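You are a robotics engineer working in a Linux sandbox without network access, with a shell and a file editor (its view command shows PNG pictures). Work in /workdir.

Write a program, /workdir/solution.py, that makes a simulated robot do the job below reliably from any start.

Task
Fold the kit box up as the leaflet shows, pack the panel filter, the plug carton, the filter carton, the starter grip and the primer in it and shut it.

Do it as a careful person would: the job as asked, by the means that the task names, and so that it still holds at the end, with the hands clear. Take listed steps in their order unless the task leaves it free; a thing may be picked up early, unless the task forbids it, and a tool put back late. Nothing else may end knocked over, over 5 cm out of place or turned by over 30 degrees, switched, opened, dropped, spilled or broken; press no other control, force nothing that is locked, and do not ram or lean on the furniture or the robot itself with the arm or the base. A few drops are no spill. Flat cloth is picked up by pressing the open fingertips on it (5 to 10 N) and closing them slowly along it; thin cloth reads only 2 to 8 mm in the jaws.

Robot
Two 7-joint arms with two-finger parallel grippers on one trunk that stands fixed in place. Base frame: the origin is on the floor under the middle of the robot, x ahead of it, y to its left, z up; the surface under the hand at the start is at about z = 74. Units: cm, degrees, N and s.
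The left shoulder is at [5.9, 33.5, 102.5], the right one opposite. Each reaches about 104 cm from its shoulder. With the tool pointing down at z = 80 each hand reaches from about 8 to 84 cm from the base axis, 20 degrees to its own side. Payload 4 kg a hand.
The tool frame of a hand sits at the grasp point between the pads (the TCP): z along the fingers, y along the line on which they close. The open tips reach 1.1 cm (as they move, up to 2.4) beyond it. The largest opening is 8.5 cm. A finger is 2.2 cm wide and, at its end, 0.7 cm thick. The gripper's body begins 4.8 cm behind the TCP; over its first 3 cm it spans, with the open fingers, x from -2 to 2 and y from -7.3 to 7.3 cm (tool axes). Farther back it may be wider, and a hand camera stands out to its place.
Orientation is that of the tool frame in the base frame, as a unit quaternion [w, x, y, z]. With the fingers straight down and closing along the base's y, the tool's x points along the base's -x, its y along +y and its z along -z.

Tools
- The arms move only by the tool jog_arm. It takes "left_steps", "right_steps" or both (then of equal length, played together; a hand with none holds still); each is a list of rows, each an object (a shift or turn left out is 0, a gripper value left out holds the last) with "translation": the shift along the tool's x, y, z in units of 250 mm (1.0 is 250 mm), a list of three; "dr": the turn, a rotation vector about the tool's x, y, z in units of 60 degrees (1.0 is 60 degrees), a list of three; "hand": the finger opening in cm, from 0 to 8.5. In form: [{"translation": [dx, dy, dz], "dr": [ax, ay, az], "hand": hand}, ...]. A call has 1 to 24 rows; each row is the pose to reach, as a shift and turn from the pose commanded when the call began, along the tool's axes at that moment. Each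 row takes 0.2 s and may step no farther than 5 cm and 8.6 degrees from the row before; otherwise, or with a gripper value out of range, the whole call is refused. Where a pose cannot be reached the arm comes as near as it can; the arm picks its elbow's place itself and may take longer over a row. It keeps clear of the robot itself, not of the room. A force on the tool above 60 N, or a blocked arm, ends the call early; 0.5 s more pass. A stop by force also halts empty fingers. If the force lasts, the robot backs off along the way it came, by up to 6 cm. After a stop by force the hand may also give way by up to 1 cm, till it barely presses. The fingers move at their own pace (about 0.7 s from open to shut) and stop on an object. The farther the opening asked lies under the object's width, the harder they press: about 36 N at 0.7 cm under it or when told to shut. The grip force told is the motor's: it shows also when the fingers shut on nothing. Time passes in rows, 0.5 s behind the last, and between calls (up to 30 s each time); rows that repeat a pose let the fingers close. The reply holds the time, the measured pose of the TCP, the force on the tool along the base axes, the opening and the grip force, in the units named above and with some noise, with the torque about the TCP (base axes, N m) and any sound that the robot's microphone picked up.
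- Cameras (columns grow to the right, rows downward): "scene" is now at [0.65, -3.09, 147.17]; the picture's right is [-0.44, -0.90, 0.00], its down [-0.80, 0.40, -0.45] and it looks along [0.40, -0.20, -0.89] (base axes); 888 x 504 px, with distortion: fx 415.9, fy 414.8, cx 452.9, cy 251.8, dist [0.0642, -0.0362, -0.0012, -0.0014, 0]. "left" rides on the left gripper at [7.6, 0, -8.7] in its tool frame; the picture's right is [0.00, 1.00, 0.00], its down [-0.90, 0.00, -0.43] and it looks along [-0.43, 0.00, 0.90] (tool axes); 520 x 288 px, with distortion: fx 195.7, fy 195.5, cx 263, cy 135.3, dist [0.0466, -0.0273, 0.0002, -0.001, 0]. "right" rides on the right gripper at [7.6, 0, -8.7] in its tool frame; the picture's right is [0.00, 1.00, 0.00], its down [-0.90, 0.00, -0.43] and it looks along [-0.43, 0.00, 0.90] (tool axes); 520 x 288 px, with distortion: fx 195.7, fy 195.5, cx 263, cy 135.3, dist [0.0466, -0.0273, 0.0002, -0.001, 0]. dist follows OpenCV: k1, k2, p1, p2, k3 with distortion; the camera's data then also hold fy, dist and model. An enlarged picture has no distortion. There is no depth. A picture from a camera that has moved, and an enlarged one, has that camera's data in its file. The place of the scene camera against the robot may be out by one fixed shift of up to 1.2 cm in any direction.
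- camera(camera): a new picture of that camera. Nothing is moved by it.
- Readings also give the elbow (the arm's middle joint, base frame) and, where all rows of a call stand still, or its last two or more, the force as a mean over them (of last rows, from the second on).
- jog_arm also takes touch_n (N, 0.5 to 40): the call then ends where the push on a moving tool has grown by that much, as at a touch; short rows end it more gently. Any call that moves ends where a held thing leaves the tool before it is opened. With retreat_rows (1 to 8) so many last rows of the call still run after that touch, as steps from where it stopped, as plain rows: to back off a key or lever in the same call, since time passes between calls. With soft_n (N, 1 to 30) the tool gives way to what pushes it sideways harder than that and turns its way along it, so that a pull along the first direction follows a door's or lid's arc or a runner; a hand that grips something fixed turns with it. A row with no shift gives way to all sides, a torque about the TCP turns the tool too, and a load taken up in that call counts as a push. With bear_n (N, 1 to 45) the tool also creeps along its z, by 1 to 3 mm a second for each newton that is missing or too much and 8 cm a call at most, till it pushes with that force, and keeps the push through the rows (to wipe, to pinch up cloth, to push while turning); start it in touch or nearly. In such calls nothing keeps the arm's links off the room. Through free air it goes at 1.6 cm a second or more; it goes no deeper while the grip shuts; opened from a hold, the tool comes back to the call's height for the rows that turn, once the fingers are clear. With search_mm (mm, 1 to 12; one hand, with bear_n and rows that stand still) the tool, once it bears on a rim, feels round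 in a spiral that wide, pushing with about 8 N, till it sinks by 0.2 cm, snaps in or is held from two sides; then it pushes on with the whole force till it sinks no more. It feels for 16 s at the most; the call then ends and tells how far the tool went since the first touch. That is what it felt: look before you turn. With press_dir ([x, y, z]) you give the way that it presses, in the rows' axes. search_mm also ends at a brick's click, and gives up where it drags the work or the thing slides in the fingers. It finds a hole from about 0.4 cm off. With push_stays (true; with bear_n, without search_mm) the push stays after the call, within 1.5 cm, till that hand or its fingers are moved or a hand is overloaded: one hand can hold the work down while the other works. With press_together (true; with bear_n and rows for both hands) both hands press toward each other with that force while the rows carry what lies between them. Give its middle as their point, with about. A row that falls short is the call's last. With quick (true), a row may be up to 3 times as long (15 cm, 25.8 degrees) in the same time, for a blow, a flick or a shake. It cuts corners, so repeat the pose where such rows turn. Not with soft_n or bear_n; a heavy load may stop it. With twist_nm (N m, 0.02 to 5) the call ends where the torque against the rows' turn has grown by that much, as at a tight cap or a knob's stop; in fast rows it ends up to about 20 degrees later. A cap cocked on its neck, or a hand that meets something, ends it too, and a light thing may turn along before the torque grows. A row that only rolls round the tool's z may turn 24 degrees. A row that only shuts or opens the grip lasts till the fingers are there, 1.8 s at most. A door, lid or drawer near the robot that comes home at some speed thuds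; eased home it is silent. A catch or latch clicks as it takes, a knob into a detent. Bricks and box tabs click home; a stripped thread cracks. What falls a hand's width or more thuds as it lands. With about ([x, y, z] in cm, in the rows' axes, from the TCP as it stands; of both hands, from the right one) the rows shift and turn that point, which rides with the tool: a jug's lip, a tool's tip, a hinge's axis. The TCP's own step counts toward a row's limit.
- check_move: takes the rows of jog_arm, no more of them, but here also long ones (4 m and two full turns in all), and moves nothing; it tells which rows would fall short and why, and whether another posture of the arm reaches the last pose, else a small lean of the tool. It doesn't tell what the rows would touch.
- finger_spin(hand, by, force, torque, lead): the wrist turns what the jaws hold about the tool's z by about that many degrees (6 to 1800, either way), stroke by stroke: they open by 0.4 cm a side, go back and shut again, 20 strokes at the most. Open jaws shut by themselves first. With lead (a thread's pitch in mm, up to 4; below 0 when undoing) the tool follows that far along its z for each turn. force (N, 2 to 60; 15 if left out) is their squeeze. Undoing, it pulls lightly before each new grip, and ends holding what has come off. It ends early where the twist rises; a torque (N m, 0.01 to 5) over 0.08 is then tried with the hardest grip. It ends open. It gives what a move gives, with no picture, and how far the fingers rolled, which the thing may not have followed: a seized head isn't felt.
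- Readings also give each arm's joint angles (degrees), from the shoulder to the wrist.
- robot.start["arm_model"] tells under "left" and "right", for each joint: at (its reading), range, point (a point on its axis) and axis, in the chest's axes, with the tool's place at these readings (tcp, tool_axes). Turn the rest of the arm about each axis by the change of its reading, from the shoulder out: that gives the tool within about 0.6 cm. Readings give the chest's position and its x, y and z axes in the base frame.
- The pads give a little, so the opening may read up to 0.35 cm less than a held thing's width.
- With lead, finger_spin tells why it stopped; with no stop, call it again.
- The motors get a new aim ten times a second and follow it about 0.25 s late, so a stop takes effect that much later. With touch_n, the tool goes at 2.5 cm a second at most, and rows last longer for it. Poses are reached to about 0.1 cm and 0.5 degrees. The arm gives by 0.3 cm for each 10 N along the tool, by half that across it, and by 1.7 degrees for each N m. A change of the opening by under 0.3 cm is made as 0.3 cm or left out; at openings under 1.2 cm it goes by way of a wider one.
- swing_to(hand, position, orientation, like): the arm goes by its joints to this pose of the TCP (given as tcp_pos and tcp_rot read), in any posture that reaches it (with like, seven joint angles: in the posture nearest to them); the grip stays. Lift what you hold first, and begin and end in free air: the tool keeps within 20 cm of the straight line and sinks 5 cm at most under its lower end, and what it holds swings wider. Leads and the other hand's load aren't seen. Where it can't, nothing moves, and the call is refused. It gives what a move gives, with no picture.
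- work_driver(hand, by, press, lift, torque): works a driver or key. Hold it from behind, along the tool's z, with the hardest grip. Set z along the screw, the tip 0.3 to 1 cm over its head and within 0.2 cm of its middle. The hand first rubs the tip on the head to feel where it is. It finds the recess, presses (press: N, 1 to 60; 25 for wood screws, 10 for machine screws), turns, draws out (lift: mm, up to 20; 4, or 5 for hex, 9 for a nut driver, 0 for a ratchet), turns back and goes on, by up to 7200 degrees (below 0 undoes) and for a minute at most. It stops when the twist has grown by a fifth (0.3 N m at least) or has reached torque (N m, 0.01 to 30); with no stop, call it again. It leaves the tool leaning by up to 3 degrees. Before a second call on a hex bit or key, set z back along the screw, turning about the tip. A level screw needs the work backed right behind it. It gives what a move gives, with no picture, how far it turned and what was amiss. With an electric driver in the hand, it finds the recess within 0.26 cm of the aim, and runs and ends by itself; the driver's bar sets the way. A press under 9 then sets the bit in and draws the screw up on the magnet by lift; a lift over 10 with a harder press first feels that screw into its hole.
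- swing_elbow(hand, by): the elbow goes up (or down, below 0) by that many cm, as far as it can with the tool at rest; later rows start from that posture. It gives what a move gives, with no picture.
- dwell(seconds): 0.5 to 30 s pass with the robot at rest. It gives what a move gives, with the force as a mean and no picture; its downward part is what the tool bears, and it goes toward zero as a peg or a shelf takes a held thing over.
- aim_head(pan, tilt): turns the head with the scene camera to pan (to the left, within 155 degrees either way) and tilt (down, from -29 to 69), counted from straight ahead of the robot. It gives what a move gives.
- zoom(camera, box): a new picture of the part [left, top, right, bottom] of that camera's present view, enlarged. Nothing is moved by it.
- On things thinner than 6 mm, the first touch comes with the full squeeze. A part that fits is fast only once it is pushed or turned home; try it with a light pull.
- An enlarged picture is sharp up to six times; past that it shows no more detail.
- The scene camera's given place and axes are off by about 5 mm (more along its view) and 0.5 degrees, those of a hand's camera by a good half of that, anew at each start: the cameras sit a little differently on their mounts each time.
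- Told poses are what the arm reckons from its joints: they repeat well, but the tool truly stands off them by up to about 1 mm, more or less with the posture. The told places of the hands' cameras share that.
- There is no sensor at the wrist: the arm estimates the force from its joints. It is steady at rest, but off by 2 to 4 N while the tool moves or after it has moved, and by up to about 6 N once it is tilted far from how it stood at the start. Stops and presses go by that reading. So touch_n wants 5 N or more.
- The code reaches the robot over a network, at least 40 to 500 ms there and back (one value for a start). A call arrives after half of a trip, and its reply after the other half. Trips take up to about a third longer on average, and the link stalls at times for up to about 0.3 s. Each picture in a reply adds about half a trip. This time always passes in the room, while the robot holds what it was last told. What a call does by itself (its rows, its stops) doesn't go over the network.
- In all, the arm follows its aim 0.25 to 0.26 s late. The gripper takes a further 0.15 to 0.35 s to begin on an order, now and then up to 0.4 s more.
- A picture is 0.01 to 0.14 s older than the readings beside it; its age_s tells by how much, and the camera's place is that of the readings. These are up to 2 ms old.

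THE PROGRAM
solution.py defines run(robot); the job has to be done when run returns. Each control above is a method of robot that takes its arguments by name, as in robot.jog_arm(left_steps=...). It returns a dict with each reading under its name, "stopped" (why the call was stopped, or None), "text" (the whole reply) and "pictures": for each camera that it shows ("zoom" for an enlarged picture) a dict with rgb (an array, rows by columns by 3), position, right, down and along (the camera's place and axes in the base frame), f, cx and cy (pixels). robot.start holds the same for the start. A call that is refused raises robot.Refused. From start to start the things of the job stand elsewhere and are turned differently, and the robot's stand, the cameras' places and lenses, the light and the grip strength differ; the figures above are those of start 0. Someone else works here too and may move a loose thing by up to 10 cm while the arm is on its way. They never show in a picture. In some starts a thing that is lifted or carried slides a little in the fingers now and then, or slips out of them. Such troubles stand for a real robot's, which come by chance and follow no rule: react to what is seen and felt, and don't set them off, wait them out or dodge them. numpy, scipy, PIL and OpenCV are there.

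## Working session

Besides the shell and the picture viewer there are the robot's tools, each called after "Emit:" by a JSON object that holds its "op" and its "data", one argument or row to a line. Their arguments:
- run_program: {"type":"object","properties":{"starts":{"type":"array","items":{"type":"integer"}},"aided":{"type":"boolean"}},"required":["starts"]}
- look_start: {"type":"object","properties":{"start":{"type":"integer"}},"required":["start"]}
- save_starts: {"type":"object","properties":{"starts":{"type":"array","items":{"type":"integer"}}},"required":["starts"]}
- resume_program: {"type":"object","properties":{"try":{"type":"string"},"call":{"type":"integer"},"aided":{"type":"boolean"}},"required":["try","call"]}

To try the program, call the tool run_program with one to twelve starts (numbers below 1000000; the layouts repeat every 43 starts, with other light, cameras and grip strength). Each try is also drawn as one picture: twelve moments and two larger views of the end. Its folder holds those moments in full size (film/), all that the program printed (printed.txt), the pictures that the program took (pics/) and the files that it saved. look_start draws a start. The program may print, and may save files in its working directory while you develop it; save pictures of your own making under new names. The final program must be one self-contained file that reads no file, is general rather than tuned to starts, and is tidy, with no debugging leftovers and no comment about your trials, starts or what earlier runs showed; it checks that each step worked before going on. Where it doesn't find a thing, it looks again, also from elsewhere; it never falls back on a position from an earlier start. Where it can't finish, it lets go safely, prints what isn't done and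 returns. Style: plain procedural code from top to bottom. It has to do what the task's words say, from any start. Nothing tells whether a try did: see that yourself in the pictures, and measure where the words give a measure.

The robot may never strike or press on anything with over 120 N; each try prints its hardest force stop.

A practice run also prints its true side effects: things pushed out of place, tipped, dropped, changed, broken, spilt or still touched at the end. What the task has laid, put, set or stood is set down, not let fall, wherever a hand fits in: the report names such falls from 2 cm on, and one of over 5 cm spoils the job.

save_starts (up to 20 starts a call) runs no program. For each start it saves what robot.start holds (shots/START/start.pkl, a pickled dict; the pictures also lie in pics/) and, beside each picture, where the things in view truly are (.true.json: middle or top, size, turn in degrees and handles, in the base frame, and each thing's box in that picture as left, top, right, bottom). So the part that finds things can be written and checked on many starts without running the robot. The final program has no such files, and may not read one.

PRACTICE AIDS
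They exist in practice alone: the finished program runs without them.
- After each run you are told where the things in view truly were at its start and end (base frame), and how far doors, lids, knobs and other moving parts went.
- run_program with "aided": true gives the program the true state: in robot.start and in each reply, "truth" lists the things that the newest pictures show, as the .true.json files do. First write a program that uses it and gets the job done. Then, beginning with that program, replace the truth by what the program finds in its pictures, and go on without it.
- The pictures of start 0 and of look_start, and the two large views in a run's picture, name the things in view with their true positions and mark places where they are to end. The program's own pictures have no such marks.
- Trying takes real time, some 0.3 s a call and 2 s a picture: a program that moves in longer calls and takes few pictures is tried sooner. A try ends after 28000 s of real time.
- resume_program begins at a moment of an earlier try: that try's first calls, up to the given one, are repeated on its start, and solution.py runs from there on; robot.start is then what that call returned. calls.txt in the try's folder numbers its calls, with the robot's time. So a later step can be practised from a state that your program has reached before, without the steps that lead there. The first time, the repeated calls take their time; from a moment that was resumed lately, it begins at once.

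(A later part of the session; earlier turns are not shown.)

```bash
cd /workdir; ./sm 051 | grep -v "held thing left"
```

```text
## 051_start12
18 PLACE [45.3, 2.3, -83.5] -> [45.3, 2.3, -83.5] [] edge 23.25
40 PLACE [45.2, 2.1, -83.3] -> [48, 2, -85] [] edge 23.25
53 PLACE [48, 2.4, -85.2] -> [48, 2.4, -85.2] [] edge 23.25
149   TXT left hand out of reach, approached as far as the arm can: row 7 (row 7: the arm would meet the robot's body; short by 0.5 cm and 0 degrees)
149 PRINT Trouble on the way to roll the front wall in: a pose is out of reach.
150   TXT stopped in row 1 (left hand): the arm was blocked (arm near the robot's body)
150 PRINT Trouble letting go: stopped in row 1 (left hand): the arm was blocked (arm near the robot's body)
188 PLACE [51.2, 2.7, -88.9] -> [44, 6, -80] [] edge 23.25
201 PLACE [44.2, 6, -80.5] -> [44.2, 6, -80.5] [] edge 23.25
268 PLACE [44.2, 5.8, -79.3] -> [44.2, 5.8, -79.3] [] edge 23.25
390 PRINT The kit box is folded, packed and shut.
390 PRINT end t=838
## 051_start16
18 PLACE [43, -1, -91.5] -> [43, -1, -91.5] [] edge 23
40 PLACE [42.9, -0.9, -91.5] -> [48, 0, -90] [] edge 23
53 PLACE [48, 0.6, -89.9] -> [48, 0.6, -89.9] [] edge 23
149   TXT left hand out of reach, approached as far as the arm can: row 8 (row 8: the arm would meet the robot's body; short by 0.5 cm and 0 degrees)
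149 PRINT Trouble on the way to roll the front wall in: a pose is out of reach.
150   TXT stopped in row 1 (left hand): the arm was blocked (arm near the robot's body)
150 PRINT Trouble letting go: stopped in row 1 (left hand): the arm was blocked (arm near the robot's body)
160   TXT stopped in row 1 (left hand): the arm was blocked (arm near the robot's body)
160 PRINT Trouble on the way to roll the front wall in: stopped in row 1 (left hand): the arm was blocked (arm near the robot's body)
161   TXT stopped in row 1 (left hand): the arm was blocked (arm near the robot's body)
161 PRINT Trouble letting go: stopped in row 1 (left hand): the arm was blocked (arm near the robot's body)
171   TXT stopped in row 1 (left hand): the arm was blocked (arm near the robot's body)
171 PRINT Trouble on the way to roll the front wall in: stopped in row 1 (left hand): the arm was blocked (arm near the robot's body)
172   TXT stopped in row 1 (left hand): the arm was blocked (arm near the robot's body)
172 PRINT Trouble letting go: stopped in row 1 (left hand): the arm was blocked (arm near the robot's body)
172 PRINT stopped by harness
172 PRINT end t=347
## 051_start19
18 PLACE [56.7, 12.8, -88.4] -> [56.7, 12.8, -88.4] [] edge 23.5
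40 PLACE [56.6, 12.8, -88.5] -> [53, 14, -100] [] edge 23.5
53 PLACE [53, 14.5, -100.3] -> [53, 14.5, -100.3] [] edge 23.5
169 PLACE [52.6, 14.3, -100.9] -> [45, 14, -85] [] edge 23.5
182 PLACE [45.1, 14, -85.3] -> [45.1, 14, -85.3] [] edge 23.5
249 PLACE [44.8, 13.7, -83.9] -> [44.8, 13.7, -83.9] [] edge 23.5
368 PRINT The kit box is folded, packed and shut.
368 PRINT end t=680
## 051_start4
18 PLACE [42.9, 16.9, -103.5] -> [42.9, 16.9, -103.5] [] edge 23.25
40 PLACE [42.8, 16.9, -103.5] -> [48, 14, -100] [] edge 23.25
53 PLACE [48.1, 14.7, -100.3] -> [48, 14, -100] [] edge 23.25
66 PLACE [48.1, 14.7, -100.3] -> [48.1, 14.7, -100.3] [] edge 23.25
159   TXT left hand out of reach, approached as far as the arm can: row 8 (row 8: joint 4 at its end (1 is at the shoulder); short by 3.2 cm and 4 degrees)
159 PRINT Trouble on the way to roll the front wall in: a pose is out of reach.
170   TXT left hand out of reach, approached as far as the arm can: row 10 (row 10: joint 4 at its end (1 is at the shoulder); short by 1.8 cm and 4 degrees)
170 PRINT Trouble on the way to roll the front wall in: a pose is out of reach.
177   TXT stopped in row 4 (right hand): the force on the tool passed its limit at 62 N (the readings are from after the stop)
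177 PRINT Trouble on the way to roll the front wall in: stopped in row 4 (right hand): the force on the tool passed its limit at 62 N (the readings are from after the sto
179 PRINT stopped by harness
179 PRINT end t=397
## 051_start7
18 PLACE [47.9, 11.4, -113.5] -> [47.9, 11.4, -113.5] [] edge 23.25
40 PLACE [47.9, 11.4, -113.4] -> [48, 12, -100] [] edge 23.25
53 PLACE [48, 12.5, -100.4] -> [48, 10, -100] [] edge 23.25
66 PLACE [48, 10.5, -100.2] -> [48, 10.5, -100.2] [] edge 23.25
178 PLACE [47.5, 10.6, -100.9] -> [43, 12, -95] [] edge 23.25
191 PLACE [43.2, 12, -95.2] -> [43.2, 12, -95.2] [] edge 23.25
258 PLACE [42.7, 11.7, -93.8] -> [44, 12, -95] [] edge 23.25
271 PLACE [44.2, 11.9, -95.2] -> [44.2, 11.9, -95.2] [] edge 23.25
281   TXT left hand out of reach, approached as far as the arm can: row 15 (row 15: joint 6, 7 at its end (1 is at the shoulder); short by 1.3 cm and 2 degrees)
281 PRINT Trouble on the way to pack the plug carton: a pose is out of reach.
298   TXT left hand out of reach, approached as far as the arm can: row 14 (row 14: joint 7 at its end (1 is at the shoulder); short by 1 cm and 5 degrees)
298 PRINT Trouble on the way to pack the plug carton: a pose is out of reach.
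316 HELD plug carton False [0.5, -8.6, 2.9] 0
316 PRINT Trouble on the way to pack the plug carton: the plug carton is not in the hand.
318 PRINT stopped by harness
318 PRINT end t=660
```

```bash
cd /workdir; ./lg 051_start4 170 179 | cut -c1-170;  ./lg 051_start7 271 300 | grep -v "  \. " | cut -c1-170; awk '$1>=269 && $1<=300' runs/051_start7/joints.txt | sed 's/\.0\b//g' | cut -c1-110; grep -E "^14[6-9] " runs/051_start16/joints.txt runs/051_start12/joints.txt runs/050_start9/joints.txt -h | sed 's/\.0\b//g'
```

```text
170   TXT left hand out of reach, approached as far as the arm can: row 10 (row 10: joint 4 at its end (1 is at the shoulder); short by 1.8 cm and 4 degrees)
170    . roll_front_wall/travel l[-8.5, -11, 11.8] F[-0, 1, -1] w8.47/0 r[3, 2.2, 0.8] F[5, -1, 44] w0/22
170 PRINT Trouble on the way to roll the front wall in: a pose is out of reach.
171    . let_go/park l[-36.7, -13.7, 20] F[-0, -0, -0] w8.47/0 r[3, 2.2, 0.8] F[5, -1, 44] w0/22
172    . let_go/park r[67.5, 5.5, 17.3] F[0, 0, 1] w0/26
172 === STEP 3 roll the front wall in t=381
173 LOC [47.3, 14.2, -100.5] err[0, -0.1, -0] yaw-0.5 | lfe=84 ls=77 lbe=86 iw=72 wt=6 fw=25
174    . hold/travel r[2.7, 2.4, 6.9] F[-0, -2, -0] w0/26
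175 LOC [47.3, 14.2, -100.5] err[0, -0.1, -0] yaw-0.5 | rbe=81 rs=78 rfe=83 lbe=86 fw=25 iw=72 ls=77 lfe=84
176    . fold_front_wall/hold r[2.7, 2.4, 0.8] F[9, -5, 38] w0/21
177   TXT stopped in row 4 (right hand): the force on the tool passed its limit at 62 N (the readings are from after the stop); the commanded pose is now the measured one
177    . fold_front_wall/hold r[2.7, 2.5, 0.9] F[1, -0, 4] w0/22
177 PRINT Trouble on the way to roll the front wall in: stopped in row 4 (right hand): the force on the tool passed its limit at 62 N (the readings are from after the sto
178    . let_go/park l[-36.9, -13.3, 20] F[0, -0, -1] w8.47/0
179    . let_go/park r[67.2, 6.1, 18.6] F[-0, -1, 0] w0/26
179 PRINT stopped by harness
179 PRINT end t=397
271 LOC [44.2, 11.9, -95.2] err[0.2, 0, 0.1] yaw-0.2 | ls=88 lw=91 lbe=84 wt=74 iw=105 fw=90
271 PLACE [44.2, 11.9, -95.2] -> [44.2, 11.9, -95.2] [] edge 23.25
271 === STEP 7 pack the plug carton t=569
271 GRASP plug carton ('left', [28.2, 29.9, 77.3], 132, [-0.17, 0.19, -0.97], 2.2, 4)
273 GRASP plug carton ('left', [27.9, 29.7, 77.3], 132, [-0.17, 0.19, -0.97], 2.2, 4)
279 HELD plug carton True [-0.2, -0, -0] 0
280 LOC [44.2, 11.9, -95.2] err[0.2, 0, 0.1] yaw-0.2 | ls=88 wt=74 fw=90 iw=105 lbe=84 bw=36 rs=88 lw=91 rbe=84
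281   TXT left hand out of reach, approached as far as the arm can: row 15 (row 15: joint 6, 7 at its end (1 is at the shoulder); short by 1.3 cm and 2 degrees)
281 PRINT Trouble on the way to pack the plug carton: a pose is out of reach.
288 === STEP 7 pack the plug carton t=605
288 GRASP plug carton ('left', [40, 32, 77.1], 180, [0, 0, -1], 2.2, 4)
290 GRASP plug carton ('left', [40, 32, 77.1], 180, [0, 0, -1], 2.2, 4)
296 HELD plug carton True [-0.1, -0.1, 0] 0
297 LOC [44.2, 11.9, -95.2] err[0.2, 0, 0.1] yaw-0.2 | ls=88 lbe=84 wt=74 iw=105 fw=90 lw=91 bw=36 rbe=84
298   TXT left hand out of reach, approached as far as the arm can: row 14 (row 14: joint 7 at its end (1 is at the shoulder); short by 1 cm and 5 degrees)
298 PRINT Trouble on the way to pack the plug carton: a pose is out of reach.
269 look_for_parts/park l [41, 53, 95] h180 j[-77, 49, -87, 101, -131, -80, 161] e[12, 64, 131] r [41, -53, 95
272 pick/travel l [28, 30, 85] h132 j[-34, 48, -81, 130, -130, -71, 147] e[31, 51, 131]
274 pick/travel l [28, 30, 85] h132 j[-33, 48, -81, 131, -130, -71, 146] e[31, 51, 131]
275 pack/pick l [28, 30, 80] h132 j[-27, 54, -72, 134, -120, -65, 140] e[36, 49, 128]
276 pick/lower l [28, 30, 77] h132 j[-25, 57, -68, 135, -114, -63, 136] e[37, 49, 126]
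277 pick/grip l [28, 30, 77] h132 j[-25, 57, -68, 135, -114, -63, 136] e[37, 49, 126]
278 pack/pick l [28, 30, 80] h132 j[-28, 54, -73, 134, -120, -65, 140] e[35, 50, 128]
281 put/carry_to l [46, 17, 83] h91 j[-7, 87, -104, 100, -97, -118, 175] e[47, 39, 106]
282 put/carry_to l [41, 32, 81] h180 j[-41, 75, -88, 108, -117, -90, 115] e[36, 61, 114]
283 let_go/put l [41, 32, 80] h180 j[-41, 76, -87, 108, -116, -90, 115] e[36, 61, 113]
284 let_go/put l [41, 32, 77] h180 j[-41, 79, -85, 109, -112, -88, 114] e[36, 61, 111]
285 put/grip l [41, 32, 77] h180 j[-41, 79, -85, 109, -112, -88, 114] e[36, 61, 111]
286 let_go/put l [41, 32, 88] h180 j[-42, 69, -94, 104, -125, -96, 117] e[34, 60, 118]
287 let_go/park l [41, 53, 95] h180 j[-74, 66, -106, 101, -117, -100, 147] e[15, 70, 120]
288 let_go/park r [41, -53, 95] h180 j[-13, 19, 22, 103, -8, 59, 38] e[20, -37, 142]
289 pick/travel l [40, 32, 85] h180 j[-47, 66, -94, 121, -113, -81, 107] e[31, 62, 120]
291 pick/travel l [40, 32, 85] h180 j[-47, 66, -94, 121, -113, -81, 108] e[31, 62, 120]
292 pack/pick l [40, 32, 80] h180 j[-45, 71, -87, 124, -105, -77, 104] e[33, 62, 117]
293 pick/lower l [40, 32, 77] h180 j[-45, 74, -84, 125, -100, -76, 102] e[34, 62, 115]
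294 pick/grip l [40, 32, 77] h180 j[-45, 74, -84, 125, -100, -76, 102] e[34, 62, 115]
295 pack/pick l [40, 32, 80] h180 j[-46, 70, -87, 124, -106, -77, 104] e[33, 62, 118]
298 put/carry_to l [47, 18, 83] h97 j[-16, 92, -113, 104, -93, -113, 175] e[46, 46, 101]
299 put/carry_to l [40, 32, 81] h180 j[-45, 79, -97, 123, -104, -90, 101] e[34, 63, 111]
300 let_go/put l [40, 32, 80] h180 j[-45, 79, -96, 124, -102, -89, 101] e[34, 63, 111]
146 roll_front_wall/travel l [37, 1, 84] h270 j[99, 39, 51, 123, -16, 14, -135] e[2, 6, 135]
147 fold_front_wall/roll_front_wall l [38, 1, 78] h270 j[91, 46, 41, 124, -20, 4, -134] e[6, 2, 131]
148 fold_front_wall/roll_front_wall l [43, 1, 82] h269 j[93, 47, 48, 122, -19, 3, -132] e[5, 2, 131]
149 fold_front_wall/roll_front_wall l [42, 1, 81] h269 j[95, 47, 48, 124, 3, 2, -155] e[4, 2, 131]
146 roll_front_wall/travel l [37, 2, 84] h274 j[100, 39, 51, 123, -10, 15, -144] e[2, 6, 135]
147 fold_front_wall/roll_front_wall l [38, 2, 78] h274 j[93, 46, 42, 124, -14, 5, -144] e[5, 2, 131]
148 fold_front_wall/roll_front_wall l [43, 2, 82] h273 j[94, 47, 50, 123, -13, 4, -141] e[5, 2, 131]
149 fold_front_wall/roll_front_wall l [42, 2, 82] h273 j[94, 46, 48, 123, 9, 5, -164] e[4, 2, 131]
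146 roll_front_wall/travel r [38, -1, 84] h260 j[91, 34, 43, 128, -7, 4, -131] e[6, -9, 137]
147 fold_front_wall/roll_front_wall r [38, -1, 78] h260 j[84, 43, 34, 129, -10, -6, -131] e[10, -4, 133]
148 fold_front_wall/roll_front_wall r [44, -0, 82] h259 j[86, 43, 41, 126, -11, -8, -128] e[9, -4, 133]
149 fold_front_wall/roll_front_wall r [41, -1, 81] h259 j[90, 43, 42, 129, -13, -10, -128] e[7, -4, 133]
```

```bash
cd /workdir && wc -l dev/f*.py && cat dev/f1_head.py && cat dev/f4_move.py
```

```text
  184 dev/f1_head.py
  265 dev/f2_vis.py
  136 dev/f3_parts.py
  194 dev/f4_move.py
  226 dev/f5_pack.py
  533 dev/f6_job.py
 1538 total
"""Fold the kit box, pack the five parts in it and shut it.

Lengths are in cm, angles in degrees and forces in N. The box frame has its origin on the table
under the middle of the box's floor, X to the right, Y towards the lid and Z up.
"""
import re
from functools import partial

import cv2
import numpy as np
from scipy.ndimage import binary_fill_holes, map_coordinates, maximum_filter1d
from scipy.optimize import least_squares
from scipy.spatial import cKDTree
from scipy.spatial.distance import cdist
from scipy.spatial.transform import Rotation

TABLE = 74.0
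CARD = 0.3
SIDE = {'left': -1, 'right': 1}
OTHER = {'left': 'right', 'right': 'left'}
USUAL_JOINTS = [-65, 25, -40, 100, 15, 60, 65]


def mirrored(half):
    return half + [(-x, y) for x, y in half[::-1]]


# Panel: (parent, a point on its crease, the crease's direction, its outline in the flat blank).
PANELS = {
    'floor': (None, (0, 0), (1, 0), mirrored([(9.65, -7.17), (9.65, 7.15)])),
    'front wall': ('floor', (0, -7.17), (-1, 0), mirrored([(9.75, -7.17), (9.75, -12.09)])),
    'wall top': ('front wall', (0, -12.09), (-1, 0), mirrored([(9.35, -12.09), (9.35, -12.73)])),
    'inner wall': ('wall top', (0, -12.73), (-1, 0), mirrored(
        [(3.5, -17.45), (3.7, -17.8), (6.8, -17.8), (7.0, -17.45), (9.05, -17.45), (9.35, -12.73)])),
    'back wall': ('floor', (0, 7.15), (1, 0), mirrored([(9.62, 7.15), (9.62, 12.05)])),
    'lid': ('back wall', (0, 12.05), (1, 0), mirrored([(9.18, 12.05), (9.18, 25.31)])),
    'flap': ('lid', (0, 25.31), (1, 0), mirrored([(8.65, 25.31), (7.55, 29.45)])),
}
RIGHT_PANELS = {
    'side': ('floor', (9.65, 0), (0, -1), [(9.65, -6.82), (14.55, -6.82), (14.55, 6.82), (9.65, 6.82)]),
    'front ear': ('side', (0, -6.82), (-1, 0),
                  [(9.95, -6.82), (14.35, -6.82), (14.35, -10.75), (13.35, -12.75), (9.95, -12.75)]),
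    'back ear': ('side', (0, 6.82), (1, 0),
                 [(9.95, 6.82), (14.35, 6.82), (14.35, 10.45), (13.35, 12.45), (9.95, 12.45)]),
    'wing': ('lid', (9.18, 0), (0, -1), [(9.18, 12.65), (10.2, 12.8), (11.3, 13.7), (12.4, 15.2),
                                         (13.3, 17.1), (13.3, 23.1), (9.18, 24.7)]),
}
PANELS.update({
    f'{hand} {name}': (f'{hand} side' if parent == 'side' else parent, (s * px, py), (ax, s * ay),
                       [(s * x, y) for x, y in outline])
    for hand, s in SIDE.items()
    for name, (parent, (px, py), (ax, ay), outline) in RIGHT_PANELS.items()})

# Part: its length, width and height as it lies.
PARTS = {'plug carton': (8.0, 2.2, 2.2), 'starter grip': (6.8, 3.2, 1.8), 'panel filter': (7.0, 4.8, 2.0),
         'filter carton': (6.2, 3.0, 2.2), 'primer': (2.8, 2.8, 2.2)}

# Part: where it goes in the box (X, Y, direction of its length), in the order of packing.
SLOTS = {'plug carton': (-3.9, 3.6, 0), 'starter grip': (4.4, 3.15, 0), 'panel filter': (-4.6, -1.6, 90),
         'filter carton': (5.3, -2.0, 90), 'primer': (0.8, -1.7, 0)}

# What each stage of the work needs round the box; all but 'front' also count mirrored.
#   spots:  rectangles (X, X, Y, Y) on the table that the fingers need free
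#   wrists: wrist positions that both arms (max) or one of them (min) must reach
#   balls:  room (X, Y, Z, radius) that the hands take up, to be kept off the leaflet
#   front:  (Y, least distance from the table's edge, least distance ahead of the robot)
STAGES = {
    'first side': {'spots': [(14, 16.3, -1.2, 1.2)], 'wrists': [((12, 0, 34.5), min)],
                   'balls': [(0, 0, 10, 10)], 'front': (-17.8, 0, 0)},
    'walls': {'spots': [(14, 16.5, -1.2, 1.2), (0, 1.2, -19.4, -17)], 'wrists': [((7, 11, 34.5), max)],
              'balls': [(17, 9, 14, 12), (24, 0, 30, 13)], 'front': (-17.8, 0, 29.7)},
    'lid': {'spots': [(13, 15.3, 18.8, 21.2), (0, 2.7, 29, 31.4), (0, 12, -10, 7)],
            'wrists': [((14.5, 20, 38), max), ((1.5, 30.5, 38), min)],
            'balls': [(13, 22, 12, 12), (20, 20, 30, 8), (24, -6, 26, 12)], 'front': (-7.3, -2, 33)},
    'shutting': {'spots': [(0, 12, -10, 7), (0, 11, 7, 25)], 'wrists': [((14, 26.5, 47), min)],
                 'balls': [(8, 26, 28, 12), (24, -8, 24, 13)], 'front': (-7.3, 4, 36)},
}

# What is known so far: the robot's last readings, the commanded poses, the cameras' mount errors,
# the table's colour in each camera, the box's pose and folds, and the places of the other things.
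known = {}


# ---------------------------------------------------------------- geometry

def unit(v):
    v = np.asarray(v, float)
    return v / np.linalg.norm(v, axis=-1, keepdims=True)


def between(start, goal, t):
    return np.asarray(start) + t * (np.asarray(goal) - start)


def cos(a):
    return np.cos(np.radians(a))


def sin(a):
    return np.sin(np.radians(a))


def rot(axis, angle):
    return Rotation.from_rotvec(unit(axis) * angle, degrees=True).as_matrix()


def frame(position, axes=np.eye(3)):
    pose = np.eye(4)
    pose[:3, :3], pose[:3, 3] = axes, position
    return pose


def raised(pose, by):
    return frame(pose[:3, 3] + [0, 0, by], pose[:3, :3])


def carry(pose, points):
    return np.asarray(points, float) @ pose[:3, :3].T + pose[:3, 3]


def on_table(place):
    """The frame of a place (x, y, yaw) on the table."""
    return frame([place[0], place[1], TABLE], rot([0, 0, 1], place[2]))


def crease(name, angle):
    _, point, direction, _ = PANELS[name]
    point, turn = np.array([*point, CARD / 2]), rot([*direction, 0], angle)
    return frame(point - turn @ point, turn)


def panel_frames(place, folds):
    """Where each panel of the flat blank goes; with 'tipped' the tray is raised instead of the lid."""
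    frames = {None: on_table(place)}
    if folds.get('tipped'):
        frames[None] = frames[None] @ crease('back wall', -folds['back wall'])
    for name, (parent, *_) in PANELS.items():
        frames[name] = frames[parent] @ crease(name, folds[name]) if folds.get(name) else frames[parent]
    return frames


def around(outline, step):
    """Points along a closed outline, and the outline's direction at each."""
    corners = np.array(outline, float)
    points, directions = [], []
    for a, b in zip(corners, np.roll(corners, -1, 0)):
        count = max(1, round(np.linalg.norm(b - a) / step))
        points += [a + (b - a) * (i + 0.5) / count for i in range(count)]
        directions += [unit(b - a)] * count
    return np.array(points), np.array(directions)


def at_height(points, z):
    return np.column_stack([points, np.full(len(points), z)])


RIMS = {name: around(panel[3], 0.6) for name, panel in PANELS.items()}


def balls_along(a, b, radius):
    centres = np.linspace(a, b, 2 + int(2 * np.linalg.norm(np.subtract(a, b)) / radius))
    return at_height(centres, radius)


def reach(width):
    """How far the fingertips stand beyond the TCP at this opening."""
    return np.sqrt(5.715 ** 2 - (width / 2 - 0.5) ** 2) - 3.315


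def finger_balls(width):
    """Balls (x, y, z, radius; tool frame) that stand for the fingers and their links."""
    h, end = width / 2, reach(width)
    chains = [((h + 0.65, end - 0.6), (h + 0.65, end - 4.2), 0.5, 0.65),
              ((h + 0.8, end - 4.5), (h + 2.5, end - 5.2), 1.1, 0.7), ((h + 2.3, end - 5.3), (4.9, -6.8), 0.5, 1.2)]
    return np.vstack([balls_along((p * x, q * a[0], a[1]), (p * x, q * b[0], b[1]), radius)
                      for a, b, x, radius in chains for p in (-1, 1) for q in (-1, 1)])


HAND_BALLS = np.vstack([balls_along((0, -2, -7), (0, 2, -7), 2.3), balls_along((0, 0, -11.5), (0, 0, -31), 4.6),
                        balls_along((7.8, 0, -10.2), (5, 0, -13), 2.5), balls_along((5, -2.5, -16), (5, 2.5, -16), 2.7)])


def shoulder(hand):
    return np.array([5.9, -33.5 * SIDE[hand], 102.5])


# ---------------------------------------------------------------- moving the hands

def note(reply):
    if 'left_tcp_pos' in reply:
        known['reading'] = reply
        known['clicks'] += sum(line.count('click') for line in reply['text'].splitlines() if line.startswith('heard'))
    return reply


def measured(hand):
    w, x, y, z = known['reading'][hand + '_tcp_rot']
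    return frame(known['reading'][hand + '_tcp_pos'], Rotation.from_quat([x, y, z, w]).as_matrix())


def opening(hand):
    return float(np.clip(known['reading'][hand + '_grip_width'], 0, 8.5))


def squeeze(hand):
    return known['reading'][hand + '_finger_force']


def force(hand):
    """The force on a hand, along the box's axes."""
    return on_table(known['box'])[:3, :3].T @ known['reading'][hand + '_contact_force']


def fingertip(hand):
    """Where the middle between a hand's fingertips is, in the box frame."""
    return carry(np.linalg.inv(on_table(known['box'])) @ measured(hand), [0, 0, reach(opening(hand))])


def lean(right=0.0, back=0.0, camera=(0, 1, 0)):
    """Tool axes that point down and by these angles towards +X and +Y, with the camera on the given side."""
    z = unit([sin(right) / cos(right), sin(back) / cos(back), -1])
    x = unit(camera - z * (z @ camera))
    return np.column_stack([x, np.cross(z, x), z])


def tip(point, axes, width=0.0, place=None):
    """The TCP's pose that puts the fingertips at a point of the box frame (or of another place's frame)."""
    return on_table(known['box'] if place is None else place) @ frame(point - axes[:, 2] * reach(width), axes)


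def rows_between(starts, goals, step, turn):
    """Poses from the starts to the goals, equally many for each hand and none too far from the last."""
    shifts = {hand: goals[hand][:3, 3] - starts[hand][:3, 3] for hand in goals}
    turns = {hand: Rotation.from_matrix(starts[hand][:3, :3].T @ goals[hand][:3, :3]).as_rotvec() for hand in goals}
    count = max(int(np.ceil(max(np.linalg.norm(shifts[hand]) / step, np.degrees(np.linalg.norm(turns[hand])) / turn,
                                0.5) - 1e-6)) for hand in goals)
    return [{hand: frame(starts[hand][:3, 3] + shifts[hand] * t,
                         starts[hand][:3, :3] @ Rotation.from_rotvec(turns[hand] * t).as_matrix()) for hand in goals}
            for t in np.arange(1, count + 1) / count]


def jog_row(start, pose, width):
    change = np.linalg.inv(start) @ pose
    row = {'translation': (change[:3, 3] / 25).tolist(),
           'dr': (Rotation.from_matrix(change[:3, :3]).as_rotvec(degrees=True) / 60).tolist()}
    return row if width is None else {**row, 'hand': float(width)}


def move_both(paths, step=3.0, turn=8.0, hold=0, **options):
    """Move hands along their paths: lists of poses or of (pose, opening). Tells whether a touch ended it."""
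    aims = known['aims']
    rows, last = [], dict(aims)
    for i in range(max(len(path) for path in paths.values())):
        stops = {hand: path[min(i, len(path) - 1)] for hand, path in paths.items()}
        stops = {hand: stop if isinstance(stop, tuple) else (stop, None) for hand, stop in stops.items()}
        goals = {hand: stop[0] for hand, stop in stops.items()}
        rows += [{hand: (row[hand], stops[hand][1]) for hand in row} for row in rows_between(last, goals, step, turn)]
        last = goals
    rows += rows[-1:] * hold
    for first in range(0, len(rows), 24):
        batch = rows[first:first + 24]
        steps = {hand + '_steps': [jog_row(aims[hand], *row[hand]) for row in batch] for hand in paths}
        reply = note(known['robot'].jog_arm(**steps, **options))
        aims.update({hand: batch[-1][hand][0] for hand in paths})
        if reply['stopped'] or 'out of reach' in reply['text']:
            resting = {hand: [aims[hand]] for hand in SIDE if hand not in paths}
            aims.update({hand: measured(hand) for hand in SIDE})
            lost = re.search(r'row (\d+).*left the tool', reply['text'])
            if lost and not known['carried']:
                # Only card has slid off a finger: the other hand presses again, and the move goes on.
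                if resting:
                    move_both(resting, step=0.6, hold=1)
                rest = rows[min(first + int(lost[1]), len(rows) - 1):]
                return move_both({hand: [row[hand] for row in rest] for hand in paths}, step, turn, **options)
            if lost or (reply['stopped'] and 'touch_n' in options):
                return True
            raise RuntimeError(reply['stopped'] or 'a pose is out of reach')
    return False


def move(hand, path, **options):
    return move_both({hand: path}, **options)


def grip(hand, width, hold=1):
    move(hand, [(known['aims'][hand], width)], hold=hold)


def heading(hand, axes):
    """The camera's side in the base frame: 0 towards the robot, 90 inward, 180 away, 270 outward."""
    x = axes[:, 0] - axes[2, 0] / (axes[2, 2] - 1) * (axes[:, 2] - [0, 0, 1])
    return (SIDE[hand] * (180 - np.degrees(np.arctan2(x[1], x[0]))) + 35) % 360 - 35


def headed(hand, angle, z=(0, 0, -1)):
    """Tool axes along z with the camera at this heading."""
    z = unit(z)
    x = np.array([-cos(angle), SIDE[hand] * sin(angle), 0])
    x = x - (x @ z) / (1 - z[2]) * (z - [0, 0, 1])
    return np.column_stack([x, np.cross(z, x), z])


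def clearance(things, pose, width):
    balls = np.vstack([finger_balls(width), HAND_BALLS])
    return (things.query(carry(pose, balls[:, :3]), distance_upper_bound=12)[0] - balls[:, 3]).min()


def off_leaflet(poses):
    """The first of these poses in which a hand keeps well off the leaflet, else the one that keeps farthest off."""
    leaflet = cKDTree(known['leaflet'])
    return max(poses, key=lambda pose: min(6, clearance(leaflet, pose, 8.5)))


def headroom(pose, things):
    """How far a hand in this pose has to rise to pass over these points."""
    balls = np.vstack([finger_balls(0), finger_balls(8.5), HAND_BALLS])
    centres, radii = carry(pose, balls[:, :3]), balls[:, 3:] + 1.5
    below = cdist(centres[:, :2], things[:, :2]) < radii
    return np.max(below * (things[:, 2] + radii - centres[:, 2:]), initial=0)


def flight(hand, goal, height=9):
    """A path up to at least this height above the table, across and over the box, and down to the goal.

    The hand turns the way that does not wind the wrist up, at the end that is farther from the leaflet.
    """
    start = known['aims'][hand]
    ends = np.array([[*pose[:2, 3], max(pose[2, 3], TABLE + height)] for pose in (start, goal)])
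    first, last = (heading(hand, pose[:3, :3]) for pose in (start, goal))
    room = cKDTree(known['leaflet']).query(ends)[0]
    turning = [0, 1] if room.min() > 18 else [0.5, 1] if room[0] < room[1] else [0, 0.5]
    count = max(2, int(np.linalg.norm(ends[1] - ends[0]) / 4) + 1, int(abs(last - first) / 7.5) + 1)
    path = []
    for t in np.arange(count + 1) / count:
        u = np.interp(t, turning, [0, 1])
        path.append(frame(between(*ends, t), headed(hand, between(first, last, u), between(start[:3, 2], goal[:3, 2], u))))
    things = box_points()[::2] if 'box' in known else np.zeros((0, 3))
    rises = maximum_filter1d([headroom(pose, things) for pose in path], 3)
    return [raised(pose, rise) for pose, rise in zip(path, rises)] + [goal]


def travel(hand, goal, width=None, height=9, hold=0):
    path = flight(hand, goal, height)
    move(hand, path[:1] + [(pose, width) for pose in path[1:]], step=4.5, hold=hold)


def beside_box(hand):
    axes = headed(hand, np.clip(heading(hand, known['aims'][hand][:3, :3]), 90, 250))
    place = carry(on_table(known['box']), [SIDE[hand] * 24, -6, 18])
    return off_leaflet([frame(place - [nearer, 0, 0], axes) for nearer in range(0, 21, 4)])


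def beside_table(hand):
    axes = headed(hand, np.clip(heading(hand, known['aims'][hand][:3, :3]), 90, 180))
    return off_leaflet([frame([x, -53 * SIDE[hand], TABLE + 21], axes) for x in (41, 37, 33)])


def unwind(hand):
    """Swing an arm beside the table into its usual posture: elbow up and a little out, wrist mid-way."""
    pose = frame([38, -53 * SIDE[hand], TABLE + 26], headed(hand, 135))
    x, y, z, w = Rotation.from_matrix(pose[:3, :3]).as_quat()
    note(known['robot'].swing_to(hand=hand, position=pose[:3, 3].tolist(), orientation=[w, x, y, z], like=USUAL_JOINTS))
    known['aims'][hand] = measured(hand)


def park(*hands, where=beside_box):
    """Lift these hands off the work and take them out of the way and out of the picture."""
    move_both({hand: flight(hand, where(hand), 11) for hand in hands}, step=4.5)
    for hand in hands:
        known['holding'].pop(hand, None)


def lower(hand, goal):
    """Go down the last stretch to a pose that should be free; stop and rise again if it is not."""
    start = known['aims'][hand]
    if move(hand, [goal], step=0.5, hold=1, touch_n=9):
        move(hand, [start])
        raise RuntimeError('something is in the way of the %s hand' % hand)
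```

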